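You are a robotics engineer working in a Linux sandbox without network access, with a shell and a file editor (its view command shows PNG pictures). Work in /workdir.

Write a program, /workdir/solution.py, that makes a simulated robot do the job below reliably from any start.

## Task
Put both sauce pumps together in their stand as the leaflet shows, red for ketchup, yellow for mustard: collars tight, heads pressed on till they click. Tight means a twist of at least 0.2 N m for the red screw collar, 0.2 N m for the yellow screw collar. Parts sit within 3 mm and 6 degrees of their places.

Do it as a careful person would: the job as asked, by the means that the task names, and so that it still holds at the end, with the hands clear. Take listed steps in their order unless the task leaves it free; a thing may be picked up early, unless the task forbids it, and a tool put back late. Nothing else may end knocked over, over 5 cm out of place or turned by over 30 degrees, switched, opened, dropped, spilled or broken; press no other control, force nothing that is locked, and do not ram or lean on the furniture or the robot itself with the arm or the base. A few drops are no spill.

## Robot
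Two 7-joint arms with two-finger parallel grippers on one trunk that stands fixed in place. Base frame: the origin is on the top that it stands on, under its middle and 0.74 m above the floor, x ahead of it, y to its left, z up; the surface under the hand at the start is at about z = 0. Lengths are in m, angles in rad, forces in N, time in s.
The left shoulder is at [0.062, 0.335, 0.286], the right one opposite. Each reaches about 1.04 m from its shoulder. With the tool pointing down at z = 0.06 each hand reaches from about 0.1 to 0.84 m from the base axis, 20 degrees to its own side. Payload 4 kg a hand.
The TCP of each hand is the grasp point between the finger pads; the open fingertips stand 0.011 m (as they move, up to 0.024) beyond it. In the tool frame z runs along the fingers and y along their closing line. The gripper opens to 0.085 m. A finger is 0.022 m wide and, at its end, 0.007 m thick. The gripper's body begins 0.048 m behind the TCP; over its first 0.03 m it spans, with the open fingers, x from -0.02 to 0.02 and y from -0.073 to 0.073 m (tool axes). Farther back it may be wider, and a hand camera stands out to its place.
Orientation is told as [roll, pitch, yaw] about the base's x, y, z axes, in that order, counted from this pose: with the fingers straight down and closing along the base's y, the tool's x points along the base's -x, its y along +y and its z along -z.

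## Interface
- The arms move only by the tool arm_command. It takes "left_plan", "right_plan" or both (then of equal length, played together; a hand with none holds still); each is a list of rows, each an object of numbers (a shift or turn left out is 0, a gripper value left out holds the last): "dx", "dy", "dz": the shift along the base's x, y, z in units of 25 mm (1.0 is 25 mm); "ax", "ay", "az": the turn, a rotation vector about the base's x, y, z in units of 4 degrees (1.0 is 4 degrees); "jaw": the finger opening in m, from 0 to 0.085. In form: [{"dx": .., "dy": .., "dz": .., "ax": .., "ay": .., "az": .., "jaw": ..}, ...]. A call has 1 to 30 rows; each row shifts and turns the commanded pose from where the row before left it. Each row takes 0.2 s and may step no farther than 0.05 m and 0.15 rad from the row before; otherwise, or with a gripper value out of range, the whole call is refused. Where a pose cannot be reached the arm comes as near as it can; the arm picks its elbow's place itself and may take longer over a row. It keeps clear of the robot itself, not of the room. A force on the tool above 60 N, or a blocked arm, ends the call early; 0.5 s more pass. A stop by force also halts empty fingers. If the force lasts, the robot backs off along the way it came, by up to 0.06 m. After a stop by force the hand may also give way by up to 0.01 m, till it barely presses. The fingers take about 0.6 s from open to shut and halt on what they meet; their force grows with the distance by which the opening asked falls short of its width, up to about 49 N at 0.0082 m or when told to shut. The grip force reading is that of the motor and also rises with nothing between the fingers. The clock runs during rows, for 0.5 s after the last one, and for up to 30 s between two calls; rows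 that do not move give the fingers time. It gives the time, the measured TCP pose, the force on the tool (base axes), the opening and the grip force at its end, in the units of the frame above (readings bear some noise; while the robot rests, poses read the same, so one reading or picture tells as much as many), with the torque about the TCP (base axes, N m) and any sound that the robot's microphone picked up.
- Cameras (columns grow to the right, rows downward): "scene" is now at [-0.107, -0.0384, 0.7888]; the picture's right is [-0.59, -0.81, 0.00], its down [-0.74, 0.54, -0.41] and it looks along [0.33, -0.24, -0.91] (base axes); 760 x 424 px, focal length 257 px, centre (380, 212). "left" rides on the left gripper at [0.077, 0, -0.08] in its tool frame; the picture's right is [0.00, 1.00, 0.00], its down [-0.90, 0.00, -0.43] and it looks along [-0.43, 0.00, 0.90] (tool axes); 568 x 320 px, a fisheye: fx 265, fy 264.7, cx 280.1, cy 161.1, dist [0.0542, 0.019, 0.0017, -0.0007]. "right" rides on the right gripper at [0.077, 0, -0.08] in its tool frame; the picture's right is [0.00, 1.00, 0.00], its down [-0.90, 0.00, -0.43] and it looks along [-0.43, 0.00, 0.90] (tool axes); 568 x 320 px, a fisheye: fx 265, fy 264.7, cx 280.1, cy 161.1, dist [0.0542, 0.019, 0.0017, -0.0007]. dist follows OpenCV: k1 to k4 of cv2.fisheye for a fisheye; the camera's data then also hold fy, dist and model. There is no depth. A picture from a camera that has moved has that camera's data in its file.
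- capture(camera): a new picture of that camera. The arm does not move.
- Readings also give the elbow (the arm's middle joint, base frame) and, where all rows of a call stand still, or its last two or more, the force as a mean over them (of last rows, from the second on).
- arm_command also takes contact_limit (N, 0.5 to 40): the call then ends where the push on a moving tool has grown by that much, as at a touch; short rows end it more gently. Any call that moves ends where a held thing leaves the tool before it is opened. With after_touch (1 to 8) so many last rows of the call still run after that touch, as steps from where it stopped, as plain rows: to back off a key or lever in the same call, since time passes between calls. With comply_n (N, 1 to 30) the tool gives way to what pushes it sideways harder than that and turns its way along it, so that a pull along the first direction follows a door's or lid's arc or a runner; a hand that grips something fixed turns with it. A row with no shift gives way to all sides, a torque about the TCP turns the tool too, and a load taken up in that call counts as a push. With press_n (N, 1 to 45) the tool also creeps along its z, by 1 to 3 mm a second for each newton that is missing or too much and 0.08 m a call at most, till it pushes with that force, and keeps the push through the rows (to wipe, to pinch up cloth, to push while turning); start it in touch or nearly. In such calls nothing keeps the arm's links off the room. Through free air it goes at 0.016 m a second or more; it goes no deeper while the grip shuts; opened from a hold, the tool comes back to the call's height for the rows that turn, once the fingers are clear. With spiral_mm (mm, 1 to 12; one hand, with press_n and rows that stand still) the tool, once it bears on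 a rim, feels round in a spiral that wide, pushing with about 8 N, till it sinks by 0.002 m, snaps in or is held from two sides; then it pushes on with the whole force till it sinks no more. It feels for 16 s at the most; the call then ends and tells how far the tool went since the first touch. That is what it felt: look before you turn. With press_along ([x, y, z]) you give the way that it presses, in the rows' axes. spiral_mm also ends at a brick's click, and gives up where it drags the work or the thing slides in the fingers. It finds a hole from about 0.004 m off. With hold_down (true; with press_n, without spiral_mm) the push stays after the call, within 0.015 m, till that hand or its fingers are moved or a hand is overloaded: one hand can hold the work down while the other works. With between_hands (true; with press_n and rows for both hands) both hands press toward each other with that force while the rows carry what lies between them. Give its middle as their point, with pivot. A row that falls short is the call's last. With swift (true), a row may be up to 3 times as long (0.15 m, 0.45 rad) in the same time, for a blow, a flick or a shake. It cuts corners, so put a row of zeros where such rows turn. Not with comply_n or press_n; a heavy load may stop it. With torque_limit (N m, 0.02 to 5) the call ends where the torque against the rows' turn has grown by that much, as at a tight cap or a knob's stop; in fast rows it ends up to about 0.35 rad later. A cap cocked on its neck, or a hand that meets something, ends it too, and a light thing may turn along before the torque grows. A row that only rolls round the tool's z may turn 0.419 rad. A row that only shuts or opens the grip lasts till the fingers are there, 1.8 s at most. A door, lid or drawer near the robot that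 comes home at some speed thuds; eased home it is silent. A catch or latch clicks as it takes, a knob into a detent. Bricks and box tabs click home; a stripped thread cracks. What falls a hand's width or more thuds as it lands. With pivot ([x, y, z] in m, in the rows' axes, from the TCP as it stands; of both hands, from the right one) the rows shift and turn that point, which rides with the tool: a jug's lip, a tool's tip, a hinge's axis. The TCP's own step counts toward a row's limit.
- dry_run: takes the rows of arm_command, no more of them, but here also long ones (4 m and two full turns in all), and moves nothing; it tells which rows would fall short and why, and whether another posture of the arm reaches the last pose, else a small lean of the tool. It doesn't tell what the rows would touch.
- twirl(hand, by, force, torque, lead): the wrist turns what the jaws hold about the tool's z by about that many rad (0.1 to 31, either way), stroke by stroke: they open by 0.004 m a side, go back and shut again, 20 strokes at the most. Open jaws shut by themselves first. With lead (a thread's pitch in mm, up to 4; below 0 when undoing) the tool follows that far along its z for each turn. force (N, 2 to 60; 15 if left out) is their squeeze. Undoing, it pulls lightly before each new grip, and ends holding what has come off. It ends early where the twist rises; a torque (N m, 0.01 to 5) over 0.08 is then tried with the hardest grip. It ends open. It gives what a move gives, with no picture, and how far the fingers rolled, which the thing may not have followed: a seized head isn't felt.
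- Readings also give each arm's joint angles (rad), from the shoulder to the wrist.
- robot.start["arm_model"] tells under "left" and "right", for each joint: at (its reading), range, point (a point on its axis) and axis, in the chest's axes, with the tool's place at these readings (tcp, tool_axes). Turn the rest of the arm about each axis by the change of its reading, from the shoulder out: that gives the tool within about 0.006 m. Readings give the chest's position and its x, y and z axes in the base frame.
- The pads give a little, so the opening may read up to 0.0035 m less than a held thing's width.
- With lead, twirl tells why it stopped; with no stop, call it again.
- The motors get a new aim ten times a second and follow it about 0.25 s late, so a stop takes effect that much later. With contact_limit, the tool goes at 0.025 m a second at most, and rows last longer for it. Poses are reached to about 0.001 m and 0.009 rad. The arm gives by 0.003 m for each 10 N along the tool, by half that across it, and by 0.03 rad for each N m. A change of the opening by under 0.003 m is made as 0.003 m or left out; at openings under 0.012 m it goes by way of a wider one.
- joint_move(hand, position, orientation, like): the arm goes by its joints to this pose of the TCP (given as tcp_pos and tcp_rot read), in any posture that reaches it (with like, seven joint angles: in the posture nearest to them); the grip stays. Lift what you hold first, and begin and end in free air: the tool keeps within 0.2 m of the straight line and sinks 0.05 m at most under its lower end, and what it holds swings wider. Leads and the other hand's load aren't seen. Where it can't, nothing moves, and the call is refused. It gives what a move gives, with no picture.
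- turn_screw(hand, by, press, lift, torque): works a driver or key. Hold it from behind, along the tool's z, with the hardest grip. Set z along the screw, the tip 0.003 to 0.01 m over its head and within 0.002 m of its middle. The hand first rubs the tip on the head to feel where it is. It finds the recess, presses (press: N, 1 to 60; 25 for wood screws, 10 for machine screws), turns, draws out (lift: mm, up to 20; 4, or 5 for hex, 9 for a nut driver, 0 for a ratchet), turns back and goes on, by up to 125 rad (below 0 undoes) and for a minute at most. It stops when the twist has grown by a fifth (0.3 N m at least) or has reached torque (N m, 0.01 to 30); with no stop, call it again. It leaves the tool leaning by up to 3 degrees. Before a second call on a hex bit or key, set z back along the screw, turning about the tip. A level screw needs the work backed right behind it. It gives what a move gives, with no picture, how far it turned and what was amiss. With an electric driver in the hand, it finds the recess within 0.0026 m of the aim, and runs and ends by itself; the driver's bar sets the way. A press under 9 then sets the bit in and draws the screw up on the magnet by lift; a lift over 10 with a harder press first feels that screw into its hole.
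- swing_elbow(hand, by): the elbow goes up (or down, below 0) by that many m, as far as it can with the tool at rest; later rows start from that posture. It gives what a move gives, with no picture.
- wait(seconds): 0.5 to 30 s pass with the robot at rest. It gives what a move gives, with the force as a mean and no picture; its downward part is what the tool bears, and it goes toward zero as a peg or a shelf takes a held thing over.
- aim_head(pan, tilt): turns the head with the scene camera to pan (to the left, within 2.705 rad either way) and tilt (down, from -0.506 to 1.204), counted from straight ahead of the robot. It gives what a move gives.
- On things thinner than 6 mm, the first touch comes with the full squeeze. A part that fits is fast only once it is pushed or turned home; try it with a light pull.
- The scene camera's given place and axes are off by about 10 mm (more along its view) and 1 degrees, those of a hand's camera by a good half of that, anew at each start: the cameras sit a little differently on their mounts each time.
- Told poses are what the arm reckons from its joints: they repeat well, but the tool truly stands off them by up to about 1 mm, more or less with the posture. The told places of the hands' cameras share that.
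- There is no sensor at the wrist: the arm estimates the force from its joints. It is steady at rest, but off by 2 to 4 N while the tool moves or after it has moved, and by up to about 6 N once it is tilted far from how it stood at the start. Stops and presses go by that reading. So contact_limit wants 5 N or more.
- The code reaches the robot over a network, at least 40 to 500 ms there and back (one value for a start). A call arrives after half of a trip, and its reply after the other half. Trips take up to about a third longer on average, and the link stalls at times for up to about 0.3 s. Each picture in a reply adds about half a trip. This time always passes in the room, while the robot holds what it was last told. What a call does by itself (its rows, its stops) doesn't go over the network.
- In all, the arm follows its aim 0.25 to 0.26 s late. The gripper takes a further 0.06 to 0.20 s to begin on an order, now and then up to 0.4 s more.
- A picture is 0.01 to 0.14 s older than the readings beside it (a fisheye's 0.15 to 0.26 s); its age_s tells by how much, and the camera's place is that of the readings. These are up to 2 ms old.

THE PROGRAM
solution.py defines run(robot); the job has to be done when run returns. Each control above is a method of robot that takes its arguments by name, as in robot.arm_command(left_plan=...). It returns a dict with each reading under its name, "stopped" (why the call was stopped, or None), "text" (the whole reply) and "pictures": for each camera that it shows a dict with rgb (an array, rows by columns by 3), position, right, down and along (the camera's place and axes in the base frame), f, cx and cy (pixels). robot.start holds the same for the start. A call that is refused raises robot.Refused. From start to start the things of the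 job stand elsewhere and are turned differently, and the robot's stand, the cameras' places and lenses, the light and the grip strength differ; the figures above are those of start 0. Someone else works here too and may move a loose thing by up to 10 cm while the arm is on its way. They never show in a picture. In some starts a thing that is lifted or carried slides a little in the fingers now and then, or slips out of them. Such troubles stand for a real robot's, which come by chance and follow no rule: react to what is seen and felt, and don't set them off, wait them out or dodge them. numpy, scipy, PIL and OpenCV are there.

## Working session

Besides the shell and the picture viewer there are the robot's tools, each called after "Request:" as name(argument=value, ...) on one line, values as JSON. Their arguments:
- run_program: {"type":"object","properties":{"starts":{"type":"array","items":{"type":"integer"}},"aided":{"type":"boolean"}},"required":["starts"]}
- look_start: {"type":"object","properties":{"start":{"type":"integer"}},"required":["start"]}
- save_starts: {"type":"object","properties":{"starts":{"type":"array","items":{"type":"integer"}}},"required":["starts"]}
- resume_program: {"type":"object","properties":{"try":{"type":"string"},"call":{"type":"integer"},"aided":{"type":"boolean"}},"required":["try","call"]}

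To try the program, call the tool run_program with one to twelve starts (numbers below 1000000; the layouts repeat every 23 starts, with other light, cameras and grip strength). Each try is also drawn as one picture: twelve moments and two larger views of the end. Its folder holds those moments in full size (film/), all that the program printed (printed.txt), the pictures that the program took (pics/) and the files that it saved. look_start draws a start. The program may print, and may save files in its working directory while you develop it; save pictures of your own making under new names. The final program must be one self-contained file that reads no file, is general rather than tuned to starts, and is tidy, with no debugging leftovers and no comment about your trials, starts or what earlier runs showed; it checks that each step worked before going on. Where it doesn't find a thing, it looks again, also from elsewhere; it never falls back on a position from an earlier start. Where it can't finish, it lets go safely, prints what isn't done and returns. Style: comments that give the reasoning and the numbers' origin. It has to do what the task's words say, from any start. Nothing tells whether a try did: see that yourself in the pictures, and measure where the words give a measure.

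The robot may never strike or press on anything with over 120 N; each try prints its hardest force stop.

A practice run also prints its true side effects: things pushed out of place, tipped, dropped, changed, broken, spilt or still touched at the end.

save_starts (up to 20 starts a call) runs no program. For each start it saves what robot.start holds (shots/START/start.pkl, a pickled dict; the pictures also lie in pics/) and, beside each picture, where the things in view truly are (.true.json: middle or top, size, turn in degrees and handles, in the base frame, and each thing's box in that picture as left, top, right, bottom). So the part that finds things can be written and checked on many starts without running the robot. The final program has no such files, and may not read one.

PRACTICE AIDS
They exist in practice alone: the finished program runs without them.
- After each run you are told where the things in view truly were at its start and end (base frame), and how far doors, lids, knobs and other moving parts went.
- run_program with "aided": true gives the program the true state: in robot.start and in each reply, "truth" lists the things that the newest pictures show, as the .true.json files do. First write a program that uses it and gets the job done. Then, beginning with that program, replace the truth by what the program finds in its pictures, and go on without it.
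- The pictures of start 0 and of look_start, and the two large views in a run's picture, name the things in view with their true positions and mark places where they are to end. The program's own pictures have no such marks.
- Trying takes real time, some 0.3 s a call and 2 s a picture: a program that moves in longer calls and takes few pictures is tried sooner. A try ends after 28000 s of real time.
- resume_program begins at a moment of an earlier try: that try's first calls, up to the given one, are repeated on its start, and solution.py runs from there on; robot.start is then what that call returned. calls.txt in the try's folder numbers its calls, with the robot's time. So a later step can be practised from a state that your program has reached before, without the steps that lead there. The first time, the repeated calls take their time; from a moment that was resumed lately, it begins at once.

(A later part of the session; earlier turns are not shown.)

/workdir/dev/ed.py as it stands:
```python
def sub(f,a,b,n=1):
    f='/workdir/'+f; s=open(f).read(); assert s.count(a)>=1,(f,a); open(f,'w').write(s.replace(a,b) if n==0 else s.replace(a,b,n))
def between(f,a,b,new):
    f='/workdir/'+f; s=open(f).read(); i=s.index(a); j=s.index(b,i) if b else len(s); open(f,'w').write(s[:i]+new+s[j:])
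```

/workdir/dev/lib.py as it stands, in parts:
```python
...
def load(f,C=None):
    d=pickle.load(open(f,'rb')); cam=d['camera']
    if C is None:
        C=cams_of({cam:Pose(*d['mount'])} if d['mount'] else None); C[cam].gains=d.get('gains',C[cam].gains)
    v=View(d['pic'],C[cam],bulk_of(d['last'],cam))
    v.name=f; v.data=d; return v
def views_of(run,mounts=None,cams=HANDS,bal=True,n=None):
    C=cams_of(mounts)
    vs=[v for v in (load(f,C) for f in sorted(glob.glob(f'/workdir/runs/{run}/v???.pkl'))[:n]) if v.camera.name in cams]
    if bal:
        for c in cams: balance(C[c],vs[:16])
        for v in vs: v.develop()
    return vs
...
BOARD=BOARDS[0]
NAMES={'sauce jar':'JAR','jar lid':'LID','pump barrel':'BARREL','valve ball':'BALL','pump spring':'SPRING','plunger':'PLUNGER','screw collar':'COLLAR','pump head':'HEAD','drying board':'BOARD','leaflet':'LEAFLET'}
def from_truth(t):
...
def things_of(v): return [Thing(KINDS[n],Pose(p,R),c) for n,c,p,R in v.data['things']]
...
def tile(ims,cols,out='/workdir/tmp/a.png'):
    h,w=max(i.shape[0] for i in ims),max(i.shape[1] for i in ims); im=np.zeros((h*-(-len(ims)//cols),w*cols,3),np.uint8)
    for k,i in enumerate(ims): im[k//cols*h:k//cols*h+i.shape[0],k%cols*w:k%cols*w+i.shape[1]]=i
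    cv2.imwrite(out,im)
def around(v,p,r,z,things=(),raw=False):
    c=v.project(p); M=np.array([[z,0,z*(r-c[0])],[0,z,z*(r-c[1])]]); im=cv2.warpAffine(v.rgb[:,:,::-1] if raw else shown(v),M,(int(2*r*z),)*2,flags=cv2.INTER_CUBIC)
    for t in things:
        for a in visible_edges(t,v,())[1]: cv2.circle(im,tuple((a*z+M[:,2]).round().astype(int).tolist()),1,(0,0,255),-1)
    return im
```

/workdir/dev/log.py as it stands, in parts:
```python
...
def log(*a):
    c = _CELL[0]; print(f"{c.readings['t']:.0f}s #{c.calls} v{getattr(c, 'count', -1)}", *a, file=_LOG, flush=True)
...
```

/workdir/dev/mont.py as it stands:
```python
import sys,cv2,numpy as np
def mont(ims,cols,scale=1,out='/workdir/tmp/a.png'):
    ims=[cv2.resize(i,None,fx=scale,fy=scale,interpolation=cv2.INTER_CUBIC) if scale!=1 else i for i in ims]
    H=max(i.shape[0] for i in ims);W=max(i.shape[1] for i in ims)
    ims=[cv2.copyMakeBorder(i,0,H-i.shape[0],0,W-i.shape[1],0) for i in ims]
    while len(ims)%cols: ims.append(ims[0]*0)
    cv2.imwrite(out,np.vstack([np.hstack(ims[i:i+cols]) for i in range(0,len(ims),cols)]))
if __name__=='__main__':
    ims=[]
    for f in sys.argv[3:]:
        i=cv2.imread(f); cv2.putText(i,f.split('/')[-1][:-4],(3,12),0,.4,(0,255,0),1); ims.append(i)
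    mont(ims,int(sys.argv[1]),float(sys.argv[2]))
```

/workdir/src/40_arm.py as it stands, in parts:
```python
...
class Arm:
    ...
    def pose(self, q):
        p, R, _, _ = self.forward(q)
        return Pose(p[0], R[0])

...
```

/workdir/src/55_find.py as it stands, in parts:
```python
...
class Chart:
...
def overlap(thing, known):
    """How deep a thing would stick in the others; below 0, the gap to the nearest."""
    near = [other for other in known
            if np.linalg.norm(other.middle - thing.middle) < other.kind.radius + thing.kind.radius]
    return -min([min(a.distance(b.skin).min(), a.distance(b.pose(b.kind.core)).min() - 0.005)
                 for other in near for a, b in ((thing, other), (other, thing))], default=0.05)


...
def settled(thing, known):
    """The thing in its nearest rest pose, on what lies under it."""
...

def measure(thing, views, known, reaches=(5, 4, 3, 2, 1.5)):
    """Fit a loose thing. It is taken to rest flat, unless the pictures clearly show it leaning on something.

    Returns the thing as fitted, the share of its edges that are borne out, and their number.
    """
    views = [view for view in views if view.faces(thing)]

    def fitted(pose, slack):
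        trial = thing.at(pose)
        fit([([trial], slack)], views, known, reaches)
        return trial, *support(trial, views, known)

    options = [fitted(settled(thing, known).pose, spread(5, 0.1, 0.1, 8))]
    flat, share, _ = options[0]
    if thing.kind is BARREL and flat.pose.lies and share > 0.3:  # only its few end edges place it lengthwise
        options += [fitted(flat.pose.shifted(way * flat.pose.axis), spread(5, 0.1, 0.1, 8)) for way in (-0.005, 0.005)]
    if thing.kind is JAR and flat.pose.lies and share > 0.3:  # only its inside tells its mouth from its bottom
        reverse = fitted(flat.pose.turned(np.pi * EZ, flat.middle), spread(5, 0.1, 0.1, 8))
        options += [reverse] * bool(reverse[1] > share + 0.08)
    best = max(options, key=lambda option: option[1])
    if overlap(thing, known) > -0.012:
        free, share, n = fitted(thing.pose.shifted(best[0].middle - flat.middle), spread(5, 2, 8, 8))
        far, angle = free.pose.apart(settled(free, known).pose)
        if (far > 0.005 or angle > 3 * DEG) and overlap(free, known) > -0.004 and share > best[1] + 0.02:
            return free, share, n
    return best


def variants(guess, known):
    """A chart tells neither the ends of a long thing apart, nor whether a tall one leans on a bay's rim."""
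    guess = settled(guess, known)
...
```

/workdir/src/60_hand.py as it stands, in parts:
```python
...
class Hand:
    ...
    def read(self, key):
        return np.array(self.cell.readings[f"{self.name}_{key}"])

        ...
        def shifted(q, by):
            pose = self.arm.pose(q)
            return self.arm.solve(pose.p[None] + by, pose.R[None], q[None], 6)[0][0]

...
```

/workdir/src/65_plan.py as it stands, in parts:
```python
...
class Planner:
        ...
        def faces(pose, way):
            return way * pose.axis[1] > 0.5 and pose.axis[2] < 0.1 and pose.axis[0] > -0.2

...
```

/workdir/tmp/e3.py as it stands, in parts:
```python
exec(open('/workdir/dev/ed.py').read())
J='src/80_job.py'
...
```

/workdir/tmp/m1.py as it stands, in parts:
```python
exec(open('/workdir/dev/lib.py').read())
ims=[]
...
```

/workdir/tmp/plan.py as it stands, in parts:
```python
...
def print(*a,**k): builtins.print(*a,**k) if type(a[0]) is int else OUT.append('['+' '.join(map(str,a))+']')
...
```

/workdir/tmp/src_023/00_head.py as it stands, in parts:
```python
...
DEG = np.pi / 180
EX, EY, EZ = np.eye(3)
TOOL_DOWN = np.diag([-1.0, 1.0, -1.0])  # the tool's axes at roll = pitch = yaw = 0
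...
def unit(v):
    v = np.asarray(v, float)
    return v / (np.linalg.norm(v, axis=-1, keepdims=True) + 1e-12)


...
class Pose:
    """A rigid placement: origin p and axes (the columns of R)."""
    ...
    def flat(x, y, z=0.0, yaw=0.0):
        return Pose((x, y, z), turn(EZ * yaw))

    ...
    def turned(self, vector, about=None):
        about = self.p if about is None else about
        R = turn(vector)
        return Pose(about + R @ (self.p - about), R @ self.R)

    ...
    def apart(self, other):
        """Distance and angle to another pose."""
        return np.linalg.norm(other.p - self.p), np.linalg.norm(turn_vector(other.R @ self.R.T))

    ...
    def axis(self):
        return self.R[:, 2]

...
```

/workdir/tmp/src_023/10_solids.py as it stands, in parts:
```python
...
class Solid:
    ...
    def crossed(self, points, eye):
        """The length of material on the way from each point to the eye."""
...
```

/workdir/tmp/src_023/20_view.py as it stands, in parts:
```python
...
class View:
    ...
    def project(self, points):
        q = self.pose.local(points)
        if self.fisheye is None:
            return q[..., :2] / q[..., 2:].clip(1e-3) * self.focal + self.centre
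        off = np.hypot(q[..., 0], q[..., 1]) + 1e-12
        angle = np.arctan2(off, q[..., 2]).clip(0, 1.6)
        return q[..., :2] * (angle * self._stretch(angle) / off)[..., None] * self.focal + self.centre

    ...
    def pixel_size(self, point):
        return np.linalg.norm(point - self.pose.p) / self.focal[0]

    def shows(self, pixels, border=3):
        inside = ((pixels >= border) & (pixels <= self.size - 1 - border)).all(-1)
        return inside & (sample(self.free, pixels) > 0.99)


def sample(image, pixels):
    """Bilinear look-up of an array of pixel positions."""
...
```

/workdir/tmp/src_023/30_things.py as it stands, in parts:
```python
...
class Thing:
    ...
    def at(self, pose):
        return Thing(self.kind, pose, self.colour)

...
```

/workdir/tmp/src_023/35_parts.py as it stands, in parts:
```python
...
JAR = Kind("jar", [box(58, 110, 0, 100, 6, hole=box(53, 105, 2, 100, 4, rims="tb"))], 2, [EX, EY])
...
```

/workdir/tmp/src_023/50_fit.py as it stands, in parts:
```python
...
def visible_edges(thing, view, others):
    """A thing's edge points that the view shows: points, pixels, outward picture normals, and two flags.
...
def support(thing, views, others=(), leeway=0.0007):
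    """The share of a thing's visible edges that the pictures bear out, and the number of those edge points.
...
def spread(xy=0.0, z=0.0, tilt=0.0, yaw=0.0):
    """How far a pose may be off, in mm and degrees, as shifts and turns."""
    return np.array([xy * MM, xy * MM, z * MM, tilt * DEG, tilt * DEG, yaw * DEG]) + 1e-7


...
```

View /workdir/tmp/a.png

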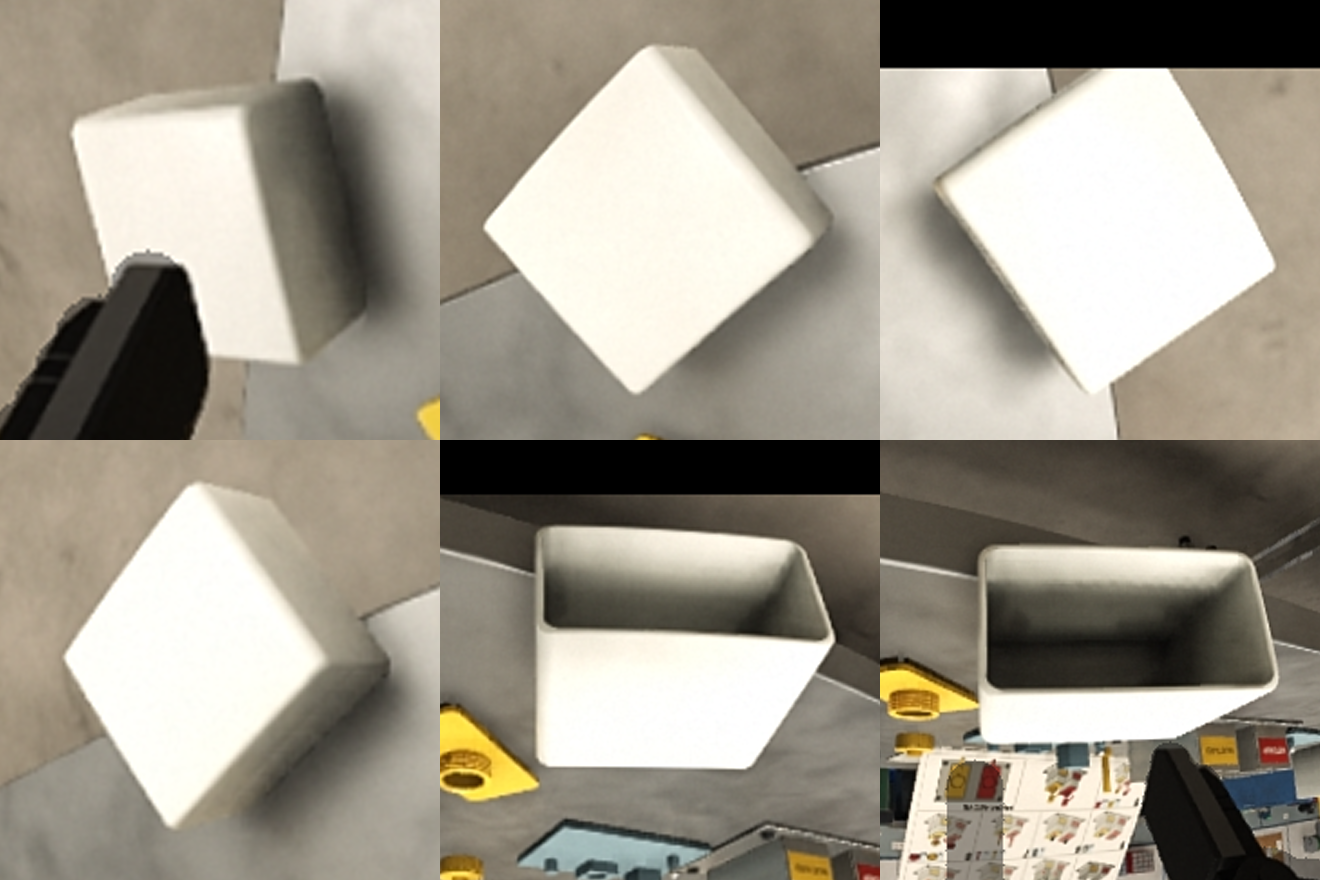

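```bash
cd /workdir && cat > tmp/m2.py <<'E'
exec(open('/workdir/dev/lib.py').read())
rows=[]
for run in sorted(glob.glob('runs/026_start*'))+['runs/023_start171','runs/023_start169']:
    fs=sorted(glob.glob(run+'/v???.pkl')); D=[]
    for f in fs:
        d=pickle.load(open(f,'rb')); D.append((d['things'],d['truth']))
    poses=[(i,Pose(p,R)) for i,(th,_) in enumerate(D) for n,c,p,R in th if n=='jar' and abs(R[2,2])<.5]
    for i,f in enumerate(fs):
        if D[i][1] is None:
            cand=[P for k,P in poses if k==i]
        else:
            cand=[]
            for t in D[i][1]:
                if t['name']=='sauce jar' and 60<t['tilt']<120:
                    near=[(abs(k-i-1),P) for k,P in poses if np.linalg.norm(P(JAR.middle)-t['centre'])<.006]
                    if near: cand.append(min(near,key=lambda x:x[0])[1])
        if not cand: continue
        v=load(f); known=[t for t in things_of(v) if not(t.kind is JAR and t.pose.lies)]
        for P in cand:
            jar=Thing(JAR,P); k=np.abs(P.R[2,:2]).argmax(); half=np.array([.0265,.0525])
            up=np.eye(3)[k]*half[k]*np.sign(P.R[2,k]); side=np.eye(3)[1-k]*half[1-k]
            for end,way in ((.1,1),(0,-1)):
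                c=P(end*EZ); facing=way*P.axis@unit(v.pose.p-c)
                if facing<.15: continue
                pts=P(end*EZ+np.array([-.55,.55])[:,None,None]*up+np.linspace(-.6,.6,7)[:,None]*side)
                px=v.project(pts); ok=v.shows(px)
                for o in known: ok&=o.crossed(pts,v.pose.p)==0
                ok=ok.all(0)
                if ok.sum()<3: continue
                g=sample(v.grey,px)[:,ok]; s=np.median(np.log((g[0]+10)/(g[1]+10)))
                r=.075/v.pixel_size(c); im=around(v,c,r,55/r)
                cv2.putText(im,f'{s:.2f} {facing:.2f}',(2,12),0,.42,(0,0,255),1); cv2.putText(im,f[-12:-4],(2,106),0,.42,(255,0,0),1)
                rows.append((s,facing,f,im))
rows.sort(key=lambda r:r[0]); print(len(rows)); print(np.array([r[0] for r in rows]).round(2))
pickle.dump(rows,open('tmp/m2.pkl','wb'))
mid=sorted(rows,key=lambda r:abs(r[0]-.15))[:120]; mid.sort(key=lambda r:r[0])
tile([r[3] for r in mid],12)
E
python tmp/m2.py
```

```text
155
[-0.59 -0.59 -0.58 -0.58 -0.56 -0.55 -0.54 -0.54 -0.54 -0.54 -0.53 -0.53 -0.53 -0.53 -0.53 -0.53 -0.51 -0.51 -0.51 -0.51 -0.51 -0.51 -0.5  -0.5  -0.5  -0.5  -0.5  -0.49
 -0.49 -0.49 -0.49 -0.49 -0.49 -0.49 -0.49 -0.48 -0.48 -0.48 -0.48 -0.48 -0.48 -0.47 -0.47 -0.47 -0.47 -0.47 -0.46 -0.46 -0.46 -0.45 -0.45 -0.45 -0.44 -0.44 -0.44 -0.44
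 -0.44 -0.43 -0.43 -0.43 -0.43 -0.42 -0.42 -0.42 -0.42 -0.41 -0.41 -0.41 -0.4  -0.39 -0.39 -0.39 -0.38 -0.38 -0.38 -0.37 -0.36 -0.36 -0.35 -0.35 -0.35 -0.34 -0.34 -0.34
 -0.34 -0.32 -0.31 -0.3  -0.3  -0.29 -0.28 -0.28 -0.23 -0.18 -0.18 -0.17 -0.02 -0.02 -0.    0.03  0.03  0.03  0.04  0.05  0.06  0.06  0.08  0.08  0.09  0.1   0.1   0.11
  0.11  0.12  0.13  0.14  0.14  0.17  0.19  0.2   0.25  0.26  0.28  0.29  0.3   0.32  0.34  0.34  0.37  0.43  0.45  0.62  0.67  0.71  0.72  0.76  0.82  0.82  0.85  0.91
  0.91  0.95  1.    1.01  1.01  1.18  1.2   1.24  1.35  1.38  1.41  1.41  1.43  1.43  1.48]
```

View /workdir/tmp/a.png

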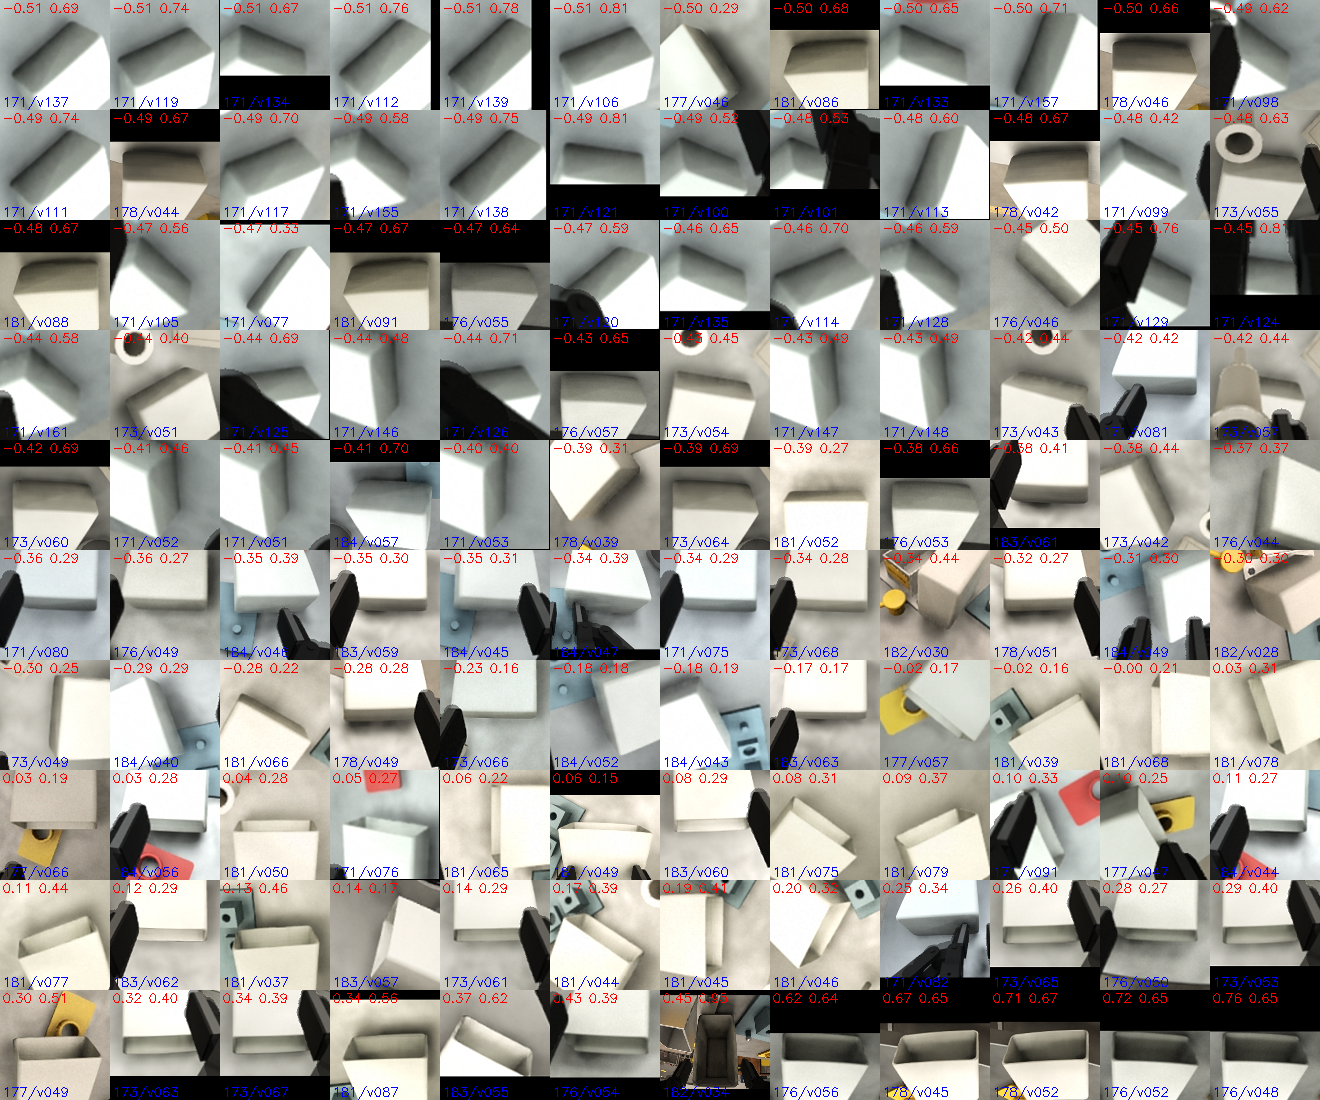

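```bash
cd /workdir && cat > tmp/e1.py <<'E'
exec(open('/workdir/dev/ed.py').read())
sub('src/55_find.py','''    if thing.kind is JAR and flat.pose.lies and share > 0.3:  # only its inside tells its mouth from its bottom
        reverse = fitted(flat.pose.turned(np.pi * EZ, flat.middle), spread(5, 0.1, 0.1, 8))
        options += [reverse] * bool(reverse[1] > share + 0.08)
    best = max(options, key=lambda option: option[1])
    if overlap(thing, known) > -0.012:
        free, share, n = fitted(thing.pose.shifted(best[0].middle - flat.middle), spread(5, 2, 8, 8))
        far, angle = free.pose.apart(settled(free, known).pose)
        if (far > 0.005 or angle > 3 * DEG) and overlap(free, known) > -0.004 and share > best[1] + 0.02:
            return free, share, n
    return best
''','''    best = max(options, key=lambda option: option[1])
    if overlap(thing, known) > -0.012:
        free, share, n = fitted(thing.pose.shifted(best[0].middle - flat.middle), spread(5, 2, 8, 8))
        far, angle = free.pose.apart(settled(free, known).pose)
        if (far > 0.005 or angle > 3 * DEG) and overlap(free, known) > -0.004 and share > best[1] + 0.02:
            best = free, share, n
    if thing.kind is JAR and best[0].pose.lies and mouth_shown(best[0], views, known) < -0.05:
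        reverse = best[0].at(best[0].pose @ Pose(JAR.height * EZ, TOOL_DOWN))
        return reverse, *support(reverse, views, known)
    return best
''')
sub('src/55_find.py','''def measure(thing, views''','''def mouth_shown(jar, views, known):
    """Above 0 if the pictures bear out which end of a lying jar is open, below 0 if it is the other one.

    The light comes from above and reaches the mouth's lower lip, while a closed end darkens toward the counter.
    """
    inside = JAR.solids[0].hole
    side, up = sorted((inside.a * EX, inside.b * EY), key=lambda way: abs(jar.pose.R[2] @ unit(way)))
    spots = np.multiply.outer([-0.55, 0.55], up * np.sign(jar.pose.R[2] @ up))[:, None]
    spots, total = spots + np.outer(np.linspace(-0.6, 0.6, 7), side), 0.0
    for view, (end, way) in itertools.product(views, ((JAR.height, 1), (0, -1))):
        points = jar.pose(spots + end * EZ)
        pixels = view.project(points)
        shown = np.all([view.shows(pixels), *(thing.crossed(points, view.pose.p) == 0 for thing in known)], (0, 1))
        if shown.sum() >= 3 and way * jar.pose.axis @ unit(view.pose.p - jar.pose(end * EZ)) > 0.2:
            lower, upper = np.log(sample(view.grey, pixels)[:, shown] + 10)
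            total += way * np.clip(np.median(lower - upper) + 0.12, -0.3, 0.3)  # closed, it is under -0.2; open, over 0
    return total


def measure(thing, views''')
E
python tmp/e1.py
for s in 173 176 181 183 184; do echo "=== $s"; cut -c1-200 runs/026_start$s/log.txt | grep -v "review\|load\|host" | head -42; done
```

```text
=== 173
92s #54 v15 gather 20 wanted; lost
169s #81 v23 survey stand [449.8 -51.3 -0.1][-0.0 0.0 89.9] mounts [2.2 -1.3 -12.0][0.1 -0.5 -0.1] [-0.9 9.5 7.5][0.4 -0.5 0.1] lost
177s #82 v23 ===== red jar cpu 82
177s #82 v23  take yellow collar left [461 -98 18] lean 0 cost 0 grip 15 open 38
199s #98 v27  taken, gap [18.9]
199s #98 v27  leave yellow collar at collar [320 -0 0] lean 0 drop 0
212s #107 v29   lower True from [-0.2 -0.5 4.1][-0.1 0.2 0.3] M[0.19 0.10 0.01] to [-0.2 0.4 0.3] F [2.5 -0.4 0.7]
216s #110 v29  take jar left [207 -359 50] lean 15 cost 10 grip 5 open 78
254s #129 v33  taken, gap [58.0]
255s #130 v33 INJECT drop at [206 -357 90] roll 29
259s #132 v33     arm_command {} STOP None HEARD thud [1.5 -0.2 0.3]
259s #132 v33 TROUBLE the jar slipped out of the fingers
261s #134 v33 ===== red jar cpu 96
284s #148 v37 gather 1 wanted; lost | jar [182 -389 50] 0
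284s #148 v37  take jar right [319 356 50] lean 15 cost 1 grip 2 open 78
313s #165 v41  taken, gap [58.0]
315s #166 v41 INJECT drop at [368 290 164] roll 25
318s #168 v41     arm_command {} STOP None HEARD thud [-0.8 0.1 -1.2]
318s #168 v41 TROUBLE the jar slipped out of the fingers
319s #169 v41 ===== red jar cpu 103
354s #184 v45 gather 1 wanted; lost | jar [255 264 29] 90
354s #184 v45  drag right [255 264 29] mouth [-0.81 0.59 0.00] lean 0 by [-10 0 0] -30
398s #202 v48    push 12 F[-1.1 0.2 -1.1] M[-0.06 -0.27 0.11] moved [-0.1 0.6 -7.0] F [-2.2 -3.0 9.9]
401s #203 v48    push 12 F[-2.2 -3.0 9.9] M[0.19 -0.26 0.02] moved [-6.9 3.3 0.5] F [1.4 2.3 12.3]
406s #206 v48   dragged to [247 266 22]
451s #225 v52 gather 1 wanted; lost | jar [250 268 29] 90
451s #225 v52  take jar left [250 268 29] lean 75 cost 20 grip 21 open 12
475s #232 v53 TROUBLE the jar lies otherwise than it seemed from afar
476s #233 v53 ===== red jar cpu 131
476s #233 v53  take barrel left [354 165 56] lean 0 cost 0 grip 0 open 54
507s #252 v57  taken, gap [34.4]
507s #252 v57  leave barrel at board [358 -240 10] lean 0 drop 0
524s #262 v59   lower True from [-0.1 -0.4 34.5][-0.1 0.2 0.1] M[0.12 -0.04 0.00] to [-0.1 -0.6 -0.1] F [-0.2 0.3 1.0]
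529s #265 v59  take jar left [249 269 29] lean 45 cost 9 grip 27 open 22
536s #269 v60 TROUBLE the jar lies otherwise than it seemed from afar
538s #270 v60 ===== red jar cpu 135
538s #270 v60  take jar left [250 270 29] lean 60 cost 15 grip 25 open 12
549s #275 v61 TROUBLE the jar lies otherwise than it seemed from afar
550s #276 v61 ===== red jar cpu 135
550s #276 v61  take jar left [249 268 29] lean 45 cost 9 grip 29 open 22
567s #283 v62 TROUBLE the jar lies otherwise than it seemed from afar
568s #284 v62 ===== yellow jar cpu 137
=== 176
82s #53 v15 gather 20 wanted; lost spring spring
187s #94 v27 gather 2 wanted; lost | spring [361 77 17] 94 | spring [592 -108 26] 0
187s #94 v27 survey stand [494.7 -70.8 -0.1][-0.1 -0.0 135.0] mounts [7.3 1.8 9.0][-0.9 0.9 -0.1] [4.6 -2.1 0.8][0.8 -0.0 -0.7] lost
187s #94 v27 ===== red jar cpu 77
187s #94 v27  take jar right [747 -414 50] lean 15 cost 1 grip 2 open 78
220s #112 v31  taken, gap [58.0]
223s #113 v31 INJECT drop at [696 -276 151] roll 39
227s #115 v31     arm_command {} STOP None HEARD thud, thud, thud [-2.2 -0.9 -2.2]
227s #115 v31 TROUBLE the jar slipped out of the fingers
228s #116 v31     arm_command {} STOP None HEARD thud, thud [-2.2 -0.8 -2.3]
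228s #116 v31 ===== red jar cpu 82
245s #128 v35 gather 1 wanted; lost jar
273s #142 v39 gather 1 wanted; lost jar
273s #142 v39  take jar right [112 175 50] lean 0 cost 6 grip 0 open 78
346s #169 v43  taken, gap [58.0]
348s #170 v43 INJECT drop at [110 174 90] roll 17
351s #172 v43     arm_command {} STOP None HEARD thud [-0.1 -0.3 -1.5]
351s #172 v43 TROUBLE the jar slipped out of the fingers
353s #174 v43 ===== red jar cpu 116
415s #200 v47 gather 2 wanted; lost jar | jar [-10 190 29] 90
415s #200 v47  take jar left [-10 190 29] lean 45 cost 7 grip 27 open 22
432s #206 v48 TROUBLE the jar lies otherwise than it seemed from afar
434s #207 v48 ===== red jar cpu 124
434s #207 v48  take jar left [-10 188 29] lean 60 cost 10 grip 26 open 22
450s #212 v49 TROUBLE the jar lies otherwise than it seemed from afar
452s #213 v49 ===== red jar cpu 127
452s #213 v49  take jar left [-10 190 29] lean 60 cost 13 grip 23 open 22
480s #222 v50 TROUBLE the jar lies otherwise than it seemed from afar
481s #223 v50 ===== red jar cpu 130
481s #223 v50  take jar left [-11 190 29] lean 45 cost 8 grip 27 open 22
510s #232 v51 TROUBLE the jar lies otherwise than it seemed from afar
512s #233 v51 ===== yellow jar cpu 134
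512s #233 v51  take jar left [-10 190 29] lean 45 cost 6 grip 27 open 22
530s #239 v52 TROUBLE the jar lies otherwise than it seemed from afar
532s #240 v52 ===== yellow jar cpu 137
532s #240 v52  take jar left [-10 188 29] lean 45 cost 7 grip 27 open 22
546s #246 v53 TROUBLE the jar lies otherwise than it seemed from afar
547s #247 v53 ===== yellow jar cpu 138
547s #247 v53  take jar left [-12 192 29] lean 75 cost 15 grip 20 open 22
564s #253 v54 TROUBLE the jar lies otherwise than it seemed from afar
566s #254 v54 ===== yellow jar cpu 141
566s #254 v54  take jar left [-10 189 29] lean 45 cost 8 grip 29 open 22
=== 181
87s #54 v15 gather 20 wanted; lost spring spring
213s #98 v27 gather 2 wanted; lost spring | spring [78 213 20] 0
238s #110 v31 gather 1 wanted; lost | spring [714 230 20] 0
238s #110 v31 survey stand [550.7 149.9 0.0][-0.1 -0.1 180.0] mounts [3.6 6.3 1.6][-0.4 0.4 0.6] [1.0 -1.2 -11.6][-0.5 0.1 0.2] lost
240s #111 v31 ===== red jar cpu 93
240s #111 v31  take jar right [120 57 50] lean 15 cost 9 grip 2 open 78
295s #133 v35  taken, gap [58.0]
297s #134 v35 INJECT drop at [120 56 90] roll 27
300s #136 v35     arm_command {} STOP None HEARD thud [-0.8 -1.2 0.0]
300s #136 v35 TROUBLE the jar slipped out of the fingers
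303s #138 v35 ===== red jar cpu 107
321s #150 v39 gather 1 wanted; lost | jar [199 96 39] 90
321s #150 v39  drag left [199 96 39] mouth [-0.83 0.56 0.00] lean 13 by [50 -87 0] 0
362s #152 v39 TROUBLE joint_move was refused: it found no way there; nothing moved
362s #152 v39     refused right from [-0.984 0.356 3.049 1.374 -1.630 -1.957 -0.436] to [-2.679 1.195 2.411 1.154 0.327 1.249 -2.163] other [-0.138 -0.180 0.665 1.672 0.202 1.096 -2.539]
404s #171 v42    push 12 F[-0.3 -1.2 0.8] M[0.18 -0.10 0.02] moved [0.3 -0.3 -6.4] F [0.2 0.8 8.7]
407s #172 v42    push 12 F[0.2 0.8 8.7] M[0.12 -0.01 0.07] moved [49.9 -85.3 -5.7] F [-2.3 3.3 11.2]
412s #175 v42   dragged to [250 11 28]
429s #187 v46 gather 1 wanted; lost | jar [232 37 33] 96
429s #187 v46  drag left [232 37 33] mouth [-0.99 0.05 -0.11] lean 6 by [20 -52 -0] -30
476s #199 v49    push 12 F[0.8 -0.1 1.1] M[0.00 0.12 0.08] moved [-0.4 -0.1 -5.4] F [0.5 1.8 11.6]
481s #200 v49    push 12 F[0.5 1.8 11.6] M[0.05 0.11 -0.04] moved [22.9 -48.1 -3.3] F [1.6 2.5 14.2]
487s #203 v49   dragged to [254 -13 24]
509s #215 v53 gather 1 wanted; lost | jar [251 -14 29] 90
509s #215 v53  take barrel left [368 -19 57] lean 0 cost 0 grip 0 open 54
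541s #233 v57  taken, gap [33.5]
541s #233 v57  leave barrel at board [298 108 10] lean 0 drop 0
557s #244 v59     arm_command {'contact_limit': 7} STOP  changed by as much as was asked HEARD None [-1.1 0.4 1.7]
576s #245 v59    push 10 spiral_mm F[-1.1 0.4 1.7] M[0.01 -0.23 -0.07] moved [0.7 -0.6 -32.0] F [-2.3 0.8 11.7]
576s #245 v59   lower True from [0.8 0.1 35.2][-0.2 0.2 0.2] M[0.06 -0.07 0.01] to [1.0 -0.9 -2.3] F [-2.3 0.8 11.7]
582s #248 v59  take jar right [251 -14 29] lean 45 cost 7 grip 27 open 22
599s #257 v61 TROUBLE the jar lies otherwise than it seemed from afar
603s #258 v61 ===== red jar cpu 187
603s #258 v61  drag left [248 -14 29] mouth [-0.86 0.50 0.00] lean 20 by [30 0 0] 0
644s #275 v64    push 12 F[-0.1 0.0 1.7] M[-0.07 0.06 -0.13] moved [-0.4 -0.1 -7.0] F [-1.0 -0.5 7.4]
645s #276 v64    push 12 F[-1.0 -0.5 7.4] M[0.17 0.00 -0.11] moved [28.6 -1.0 -0.1] F [-5.1 -1.1 11.7]
650s #279 v64   dragged to [279 -16 22]
670s #291 v68 gather 1 wanted; lost | jar [279 -16 29] 90
670s #291 v68  take jar right [279 -16 29] lean 30 cost 15 grip 31 open 12
735s #317 v72  taken, gap [0.0]
735s #317 v72  leave jar at jar [360 -40 0] lean 60 drop 0
735s #317 v72 TROUBLE no clear way for the right arm
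=== 183
99s #53 v15 gather 20 wanted; lost
185s #80 v23 survey stand [494.5 -71.1 -0.1][-0.0 0.0 135.0] mounts [-2.5 5.8 -2.7][0.2 0.2 0.2] [4.7 -5.4 -4.3][0.1 -0.6 0.2] lost
193s #81 v23 ===== red jar cpu 84
193s #81 v23  take red plunger right [464 -115 39] lean 15 cost 5 grip 3 open 30
230s #99 v27  taken, gap [10.7]
230s #99 v27  leave red plunger at plunger [460 -220 0] lean 15 drop 0
246s #110 v29   lower True from [-0.2 0.6 5.5][-0.1 -0.1 0.1] M[0.21 -0.05 -0.09] to [0.1 -0.5 0.1] F [-2.5 -0.3 1.5]
252s #113 v29  take jar right [843 -346 50] lean 30 cost 3 grip 5 open 78
288s #130 v33  taken, gap [58.0]
291s #131 v33 INJECT drop at [759 -228 170] roll -23
294s #133 v33     arm_command {} STOP None HEARD thud [-1.7 1.9 -2.1]
294s #133 v33 TROUBLE the jar slipped out of the fingers
296s #134 v33 ===== red jar cpu 98
318s #146 v37 gather 1 wanted; lost | jar [819 -157 50] 0
318s #146 v37  take jar right [819 -157 50] lean 15 cost 1 grip 5 open 78
339s #149 v38 TROUBLE the red collar and the spring is not where it was
339s #149 v38 ===== red jar cpu 110
364s #161 v42 gather 2 wanted; lost | red collar [714 -97 12] 0 | spring [673 -87 20] 0
364s #161 v42  take jar right [820 -158 50] lean 15 cost 1 grip 5 open 78
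396s #177 v46  taken, gap [58.0]
396s #177 v46  leave jar at stand [531 -108 6] lean 15 drop 0
424s #192 v48   tip_in True to [-0.1 0.1 0.8] [0.0 0.1 -0.1] F [-1.4 -0.2 1.6] M [0.05 0.00 -0.04]
438s #201 v50   inspect jar [0.2 -1.0 -1.2][-0.1 -0.1 -0.4] err[-1.3 -0.2 -1.4] tilt 0.2/0 yaw 134.6/135.0
441s #202 v50 ===== yellow jar cpu 115
441s #202 v50  take jar right [68 203 50] lean 15 cost 2 grip 2 open 78
475s #219 v54  taken, gap [58.0]
479s #220 v54 INJECT drop at [302 209 194] roll -16
482s #222 v54     arm_command {} STOP None HEARD thud [-2.0 0.6 -1.8]
482s #222 v54 TROUBLE the jar slipped out of the fingers
483s #223 v54 ===== yellow jar cpu 121
519s #239 v58 gather 1 wanted; lost | jar [66 152 29] 90
519s #239 v58  take jar left [66 152 29] lean 60 cost 12 grip 24 open 22
545s #245 v59 TROUBLE the jar lies otherwise than it seemed from afar
547s #246 v59 ===== yellow jar cpu 131
547s #246 v59  take jar left [66 153 29] lean 60 cost 12 grip 26 open 22
573s #253 v60 TROUBLE the jar lies otherwise than it seemed from afar
576s #254 v60 ===== yellow jar cpu 136
576s #254 v60  take jar left [67 153 29] lean 75 cost 17 grip 20 open 22
608s #263 v61 TROUBLE the jar lies otherwise than it seemed from afar
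610s #264 v61 ===== yellow jar cpu 144
610s #264 v61  take jar left [66 153 29] lean 60 cost 12 grip 24 open 22
636s #272 v62 TROUBLE the jar lies otherwise than it seemed from afar
=== 184
88s #55 v15 gather 20 wanted; lost spring
187s #95 v27 gather 1 wanted; lost | spring [586 -274 20] 0
187s #95 v27 survey stand [550.0 -149.8 -0.1][-0.0 -0.0 0.0] mounts [-4.0 -0.7 -0.7][-0.6 -0.8 0.4] [5.7 -3.0 -9.9][0.2 0.5 -0.1] lost
189s #96 v27 ===== red jar cpu 94
189s #96 v27  take jar right [956 -110 50] lean 45 cost 6 grip 27 open 22
215s #113 v31  taken, gap [2.7]
215s #113 v31  leave jar at stand [498 -150 6] lean 45 drop 0
218s #115 v31 TROUBLE joint_move was refused: it found no way there; nothing moved
218s #115 v31     refused right from [0.754 0.660 0.360 1.278 -1.127 0.152 0.656] to [1.116 0.197 0.325 2.129 -1.992 -0.529 1.383] other [0.386 -0.330 0.942 1.684 -2.658 -1.168 2.698]
241s #131 v33   tip_in True to [-0.0 -0.2 -0.0] [0.2 0.1 0.1] F [-0.6 -0.2 2.2] M [-0.03 0.28 0.14]
254s #140 v35   inspect jar [-1.5 0.4 -1.1][1.7 -0.5 179.9] err[-1.6 -0.8 -1.1] tilt 1.1/0 yaw 179.9/-180.0
256s #141 v35 ===== yellow jar cpu 96
256s #141 v35  take jar right [66 -162 50] lean 30 cost 12 grip 5 open 78
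318s #162 v39  taken, gap [57.9]
320s #163 v39 INJECT drop at [65 -162 91] roll -15
323s #165 v39     arm_command {} STOP None HEARD thud [-0.1 0.1 -0.2]
323s #165 v39 TROUBLE the jar slipped out of the fingers
324s #167 v39 ===== yellow jar cpu 127
342s #180 v43 gather 1 wanted; lost | jar [197 -176 36] 88
342s #180 v43  take jar right [197 -176 36] lean 59 cost 11 grip 23 open 22
362s #186 v44 TROUBLE the jar lies otherwise than it seemed from afar
364s #187 v44 ===== yellow jar cpu 132
364s #187 v44  take jar right [196 -175 39] lean 60 cost 19 grip 23 open 22
408s #204 v47 TROUBLE the red lid and the jar is not where it was
412s #205 v47 ===== yellow jar cpu 140
441s #220 v51 gather 2 wanted; lost jar | red lid [207 -291 13] 0
476s #236 v55 gather 1 wanted; lost | jar [194 -187 35] 89
476s #236 v55  take jar right [194 -187 35] lean 60 cost 11 grip 23 open 22
499s #243 v56 TROUBLE the jar lies otherwise than it seemed from afar
501s #244 v56 ===== yellow jar cpu 153
501s #244 v56  take jar right [193 -186 39] lean 45 cost 7 grip 29 open 22
501s #244 v56 TROUBLE no clear way for the right arm
501s #244 v56 ===== yellow jar cpu 163
501s #244 v56  take jar right [193 -186 39] lean 45 cost 14 grip 27 open 22
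535s #251 v57 TROUBLE the jar lies otherwise than it seemed from afar
```

```bash
cd /workdir && cut -c1-200 runs/026_start181/log.txt | sed -n '/v68 gather/,$p' | head -60; cat > tmp/m1.py <<'E'
exec(open('/workdir/dev/lib.py').read())
ims=[]
for n in (68,69,70,71,72,73):
    v=load(f'runs/026_start181/v{n:03d}.pkl'); im=shown(v).copy()
    for t in things_of(v):
        if t.kind is JAR and v.faces(t):
            for a in visible_edges(t,v,())[1]: cv2.circle(im,tuple(a.round().astype(int).tolist()),1,(0,0,255),-1)
    ims.append(im)
tile(ims,2)
E
python tmp/m1.py
```

```text
670s #291 v68 gather 1 wanted; lost | jar [279 -16 29] 90
670s #291 v68  take jar right [279 -16 29] lean 30 cost 15 grip 31 open 12
714s #302 v69   review jar True 0.86/98 moved [0.6 0.1 0.1] err[-0.3 0.3 -0.0] tilt 90.0/90 yaw 149.6/-30.0
718s #305 v70   review jar True 0.93/98 moved [-0.2 -0.0 0.0] err[-0.5 0.3 -0.0] tilt 90.0/90 yaw 149.7/-30.0
727s #310 v71   review jar True 0.44/96 moved [-0.9 -1.8 0.0] err[-9.4 6.5 -0.0] tilt 90.0/90 yaw 143.8/-36.0
735s #317 v72   load 0.06/93 moved [-0.0 0.0 -0.0] [-0.0 -0.0 -0.0] err[-11.5 8.9 153.5] tilt 90.0/90 yaw 143.8/-38.0
735s #317 v72  taken, gap [0.0]
735s #317 v72  leave jar at jar [360 -40 0] lean 60 drop 0
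735s #317 v72 TROUBLE no clear way for the right arm
755s #318 v72  leave jar at jar [360 -40 0] lean 60 drop 0
789s #329 v73   load 0.05/89 moved [0.0 0.0 0.0] [-0.0 0.0 0.0] err[70.9 -14.4 46.6] tilt 0.3/90 yaw 90.1/-38.0
789s #329 v73   host jar 0.02/27 moved [0.0 0.0 0.0] 0.0 err[70.0 -14.0 21.0] tilt 0.0/90 yaw 90.0/-38.0
792s #332 v74   load 0.04/88 moved [0.0 0.0 0.0] [0.0 -0.0 -0.0] err[70.1 -14.0 29.4] tilt 0.3/90 yaw 90.1/-38.0
792s #332 v74   host jar 0.13/73 moved [0.0 0.0 0.0] 0.0 err[70.0 -14.0 21.0] tilt 0.0/90 yaw 90.0/-38.0
796s #334 v74   lower True from [0.1 0.2 4.7][0.1 -0.2 0.1] M[-0.48 0.03 -0.35] to [0.3 0.3 -0.6] F [-0.5 2.1 3.9]
801s #337 v74 ===== red jar cpu 246
801s #337 v74  take jar right [360 -40 50] lean 15 cost 3 grip 2 open 78
811s #341 v75   review jar False 0.01/244 moved [0.0 0.0 0.0] err[70.0 -14.0 21.0] tilt 0.0/90 yaw 90.0/-38.0
811s #341 v75 TROUBLE the jar is not where it was
811s #341 v75 ===== red jar cpu 249
831s #353 v79 gather 1 wanted; lost | jar [291 -26 29] 90
831s #353 v79  take barrel left [298 108 66] lean 15 cost 1 grip 4 open 54
861s #359 v80   review barrel True 0.84/67 moved [-0.2 -0.9 0.1] err[-0.7 -0.7 -0.5] tilt 0.0/0
864s #362 v81   review barrel True 0.91/89 moved [-0.2 0.1 -0.0] err[-0.9 -0.5 -0.5] tilt 0.0/0
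869s #366 v82   review barrel True 0.95/91 moved [-0.1 0.1 -0.0] err[-1.0 -0.4 -0.5] tilt 0.0/0
879s #374 v83   load 0.80/103 moved [-0.6 0.3 0.1] [-0.2 -0.5 0.6] err[-0.1 0.3 -0.4] tilt 0.7/0
879s #374 v83  taken, gap [33.1]
879s #374 v83  leave barrel at board [792 131 10] lean 15 drop 0
884s #376 v83 TROUBLE joint_move was refused: it found no way there; nothing moved
884s #376 v83     refused left from [0.745 0.370 -0.166 1.445 -0.489 0.532 0.866] to [0.568 0.612 -0.250 1.032 -1.239 -0.187 0.535] other [-0.166 -0.175 0.644 1.670 0.188 1.098 -1.738]
890s #379 v83 TROUBLE joint_move was refused: it found no way there; nothing moved
890s #379 v83     refused left from [0.567 0.613 -0.250 1.033 -1.220 -0.185 0.517] to [0.405 0.855 -0.314 0.613 -1.999 -0.895 0.209] other [-0.166 -0.175 0.644 1.670 0.188 1.098 -1.738]
894s #382 v83 TROUBLE joint_move was refused: it found no way there; nothing moved
894s #382 v83     refused left from [0.398 0.857 -0.340 0.618 -1.965 -0.899 0.195] to [0.242 1.097 -0.378 0.194 -2.760 -1.603 -0.116] other [-0.166 -0.175 0.644 1.670 0.188 1.098 -1.738]
902s #387 v84   load 0.86/103 moved [0.0 0.3 0.1] [-0.1 -0.1 0.1] err[-0.1 0.1 0.1] tilt 0.2/1
902s #387 v84   host board 0.90/158 moved [-1.5 -0.3 -0.3] -0.1 
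904s #390 v85   load 0.84/102 moved [-0.1 0.2 0.0] [-0.1 0.0 0.2] err[0.3 -0.2 0.3] tilt 0.2/1
904s #390 v85   host board 0.82/139 moved [-1.4 -0.3 -0.3] -0.2 
912s #393 v85   lower True from [0.3 0.0 35.5][0.1 -0.2 -0.1] M[0.16 -0.10 0.19] to [0.5 0.2 0.2] F [-1.0 -1.9 3.0]
917s #396 v85  take jar right [291 -26 29] lean 45 cost 14 grip 30 open 22
924s #398 v85 TROUBLE no clear way for the right arm
924s #398 v85 ===== red jar cpu 276
924s #398 v85  take jar right [291 -26 29] lean 45 cost 18 grip 27 open 22
924s #398 v85 TROUBLE no clear way for the right arm
924s #398 v85 ===== yellow jar cpu 287
924s #398 v85  take jar right [291 -26 29] lean 45 cost 13 grip 27 open 22
974s #408 v86   review jar True 0.65/142 moved [-0.4 0.7 0.0] err[0.7 0.5 -0.0] tilt 89.9/90 yaw 141.7/-38.0
974s #408 v86 TROUBLE the jar lies otherwise than it seemed from afar
977s #409 v86 ===== yellow jar cpu 294
977s #409 v86  take jar right [291 -25 29] lean 30 cost 8 grip 31 open 12
1015s #420 v87   review jar True 0.80/146 moved [-0.2 -1.0 -0.0] err[0.5 -0.4 -0.0] tilt 90.0/90 yaw -38.4/-38.0
1015s #420 v87 TROUBLE the jar lies otherwise than it seemed from afar
1016s #421 v87 ===== yellow jar cpu 307
1016s #421 v87  take jar right [290 -26 29] lean 45 cost 14 grip 30 open 22
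1041s #428 v88   review jar True 0.58/142 moved [0.7 0.7 0.0] err[1.2 0.2 -0.0] tilt 89.9/90 yaw 141.7/-38.0
1041s #428 v88 TROUBLE the jar lies otherwise than it seemed from afar
1043s #429 v88 ===== yellow jar cpu 312
1043s #429 v88  take jar right [291 -26 29] lean 30 cost 9 grip 31 open 12
1043s #429 v88 TROUBLE no clear way for the right arm
1060s #430 v88 ===== yellow jar cpu 328
```

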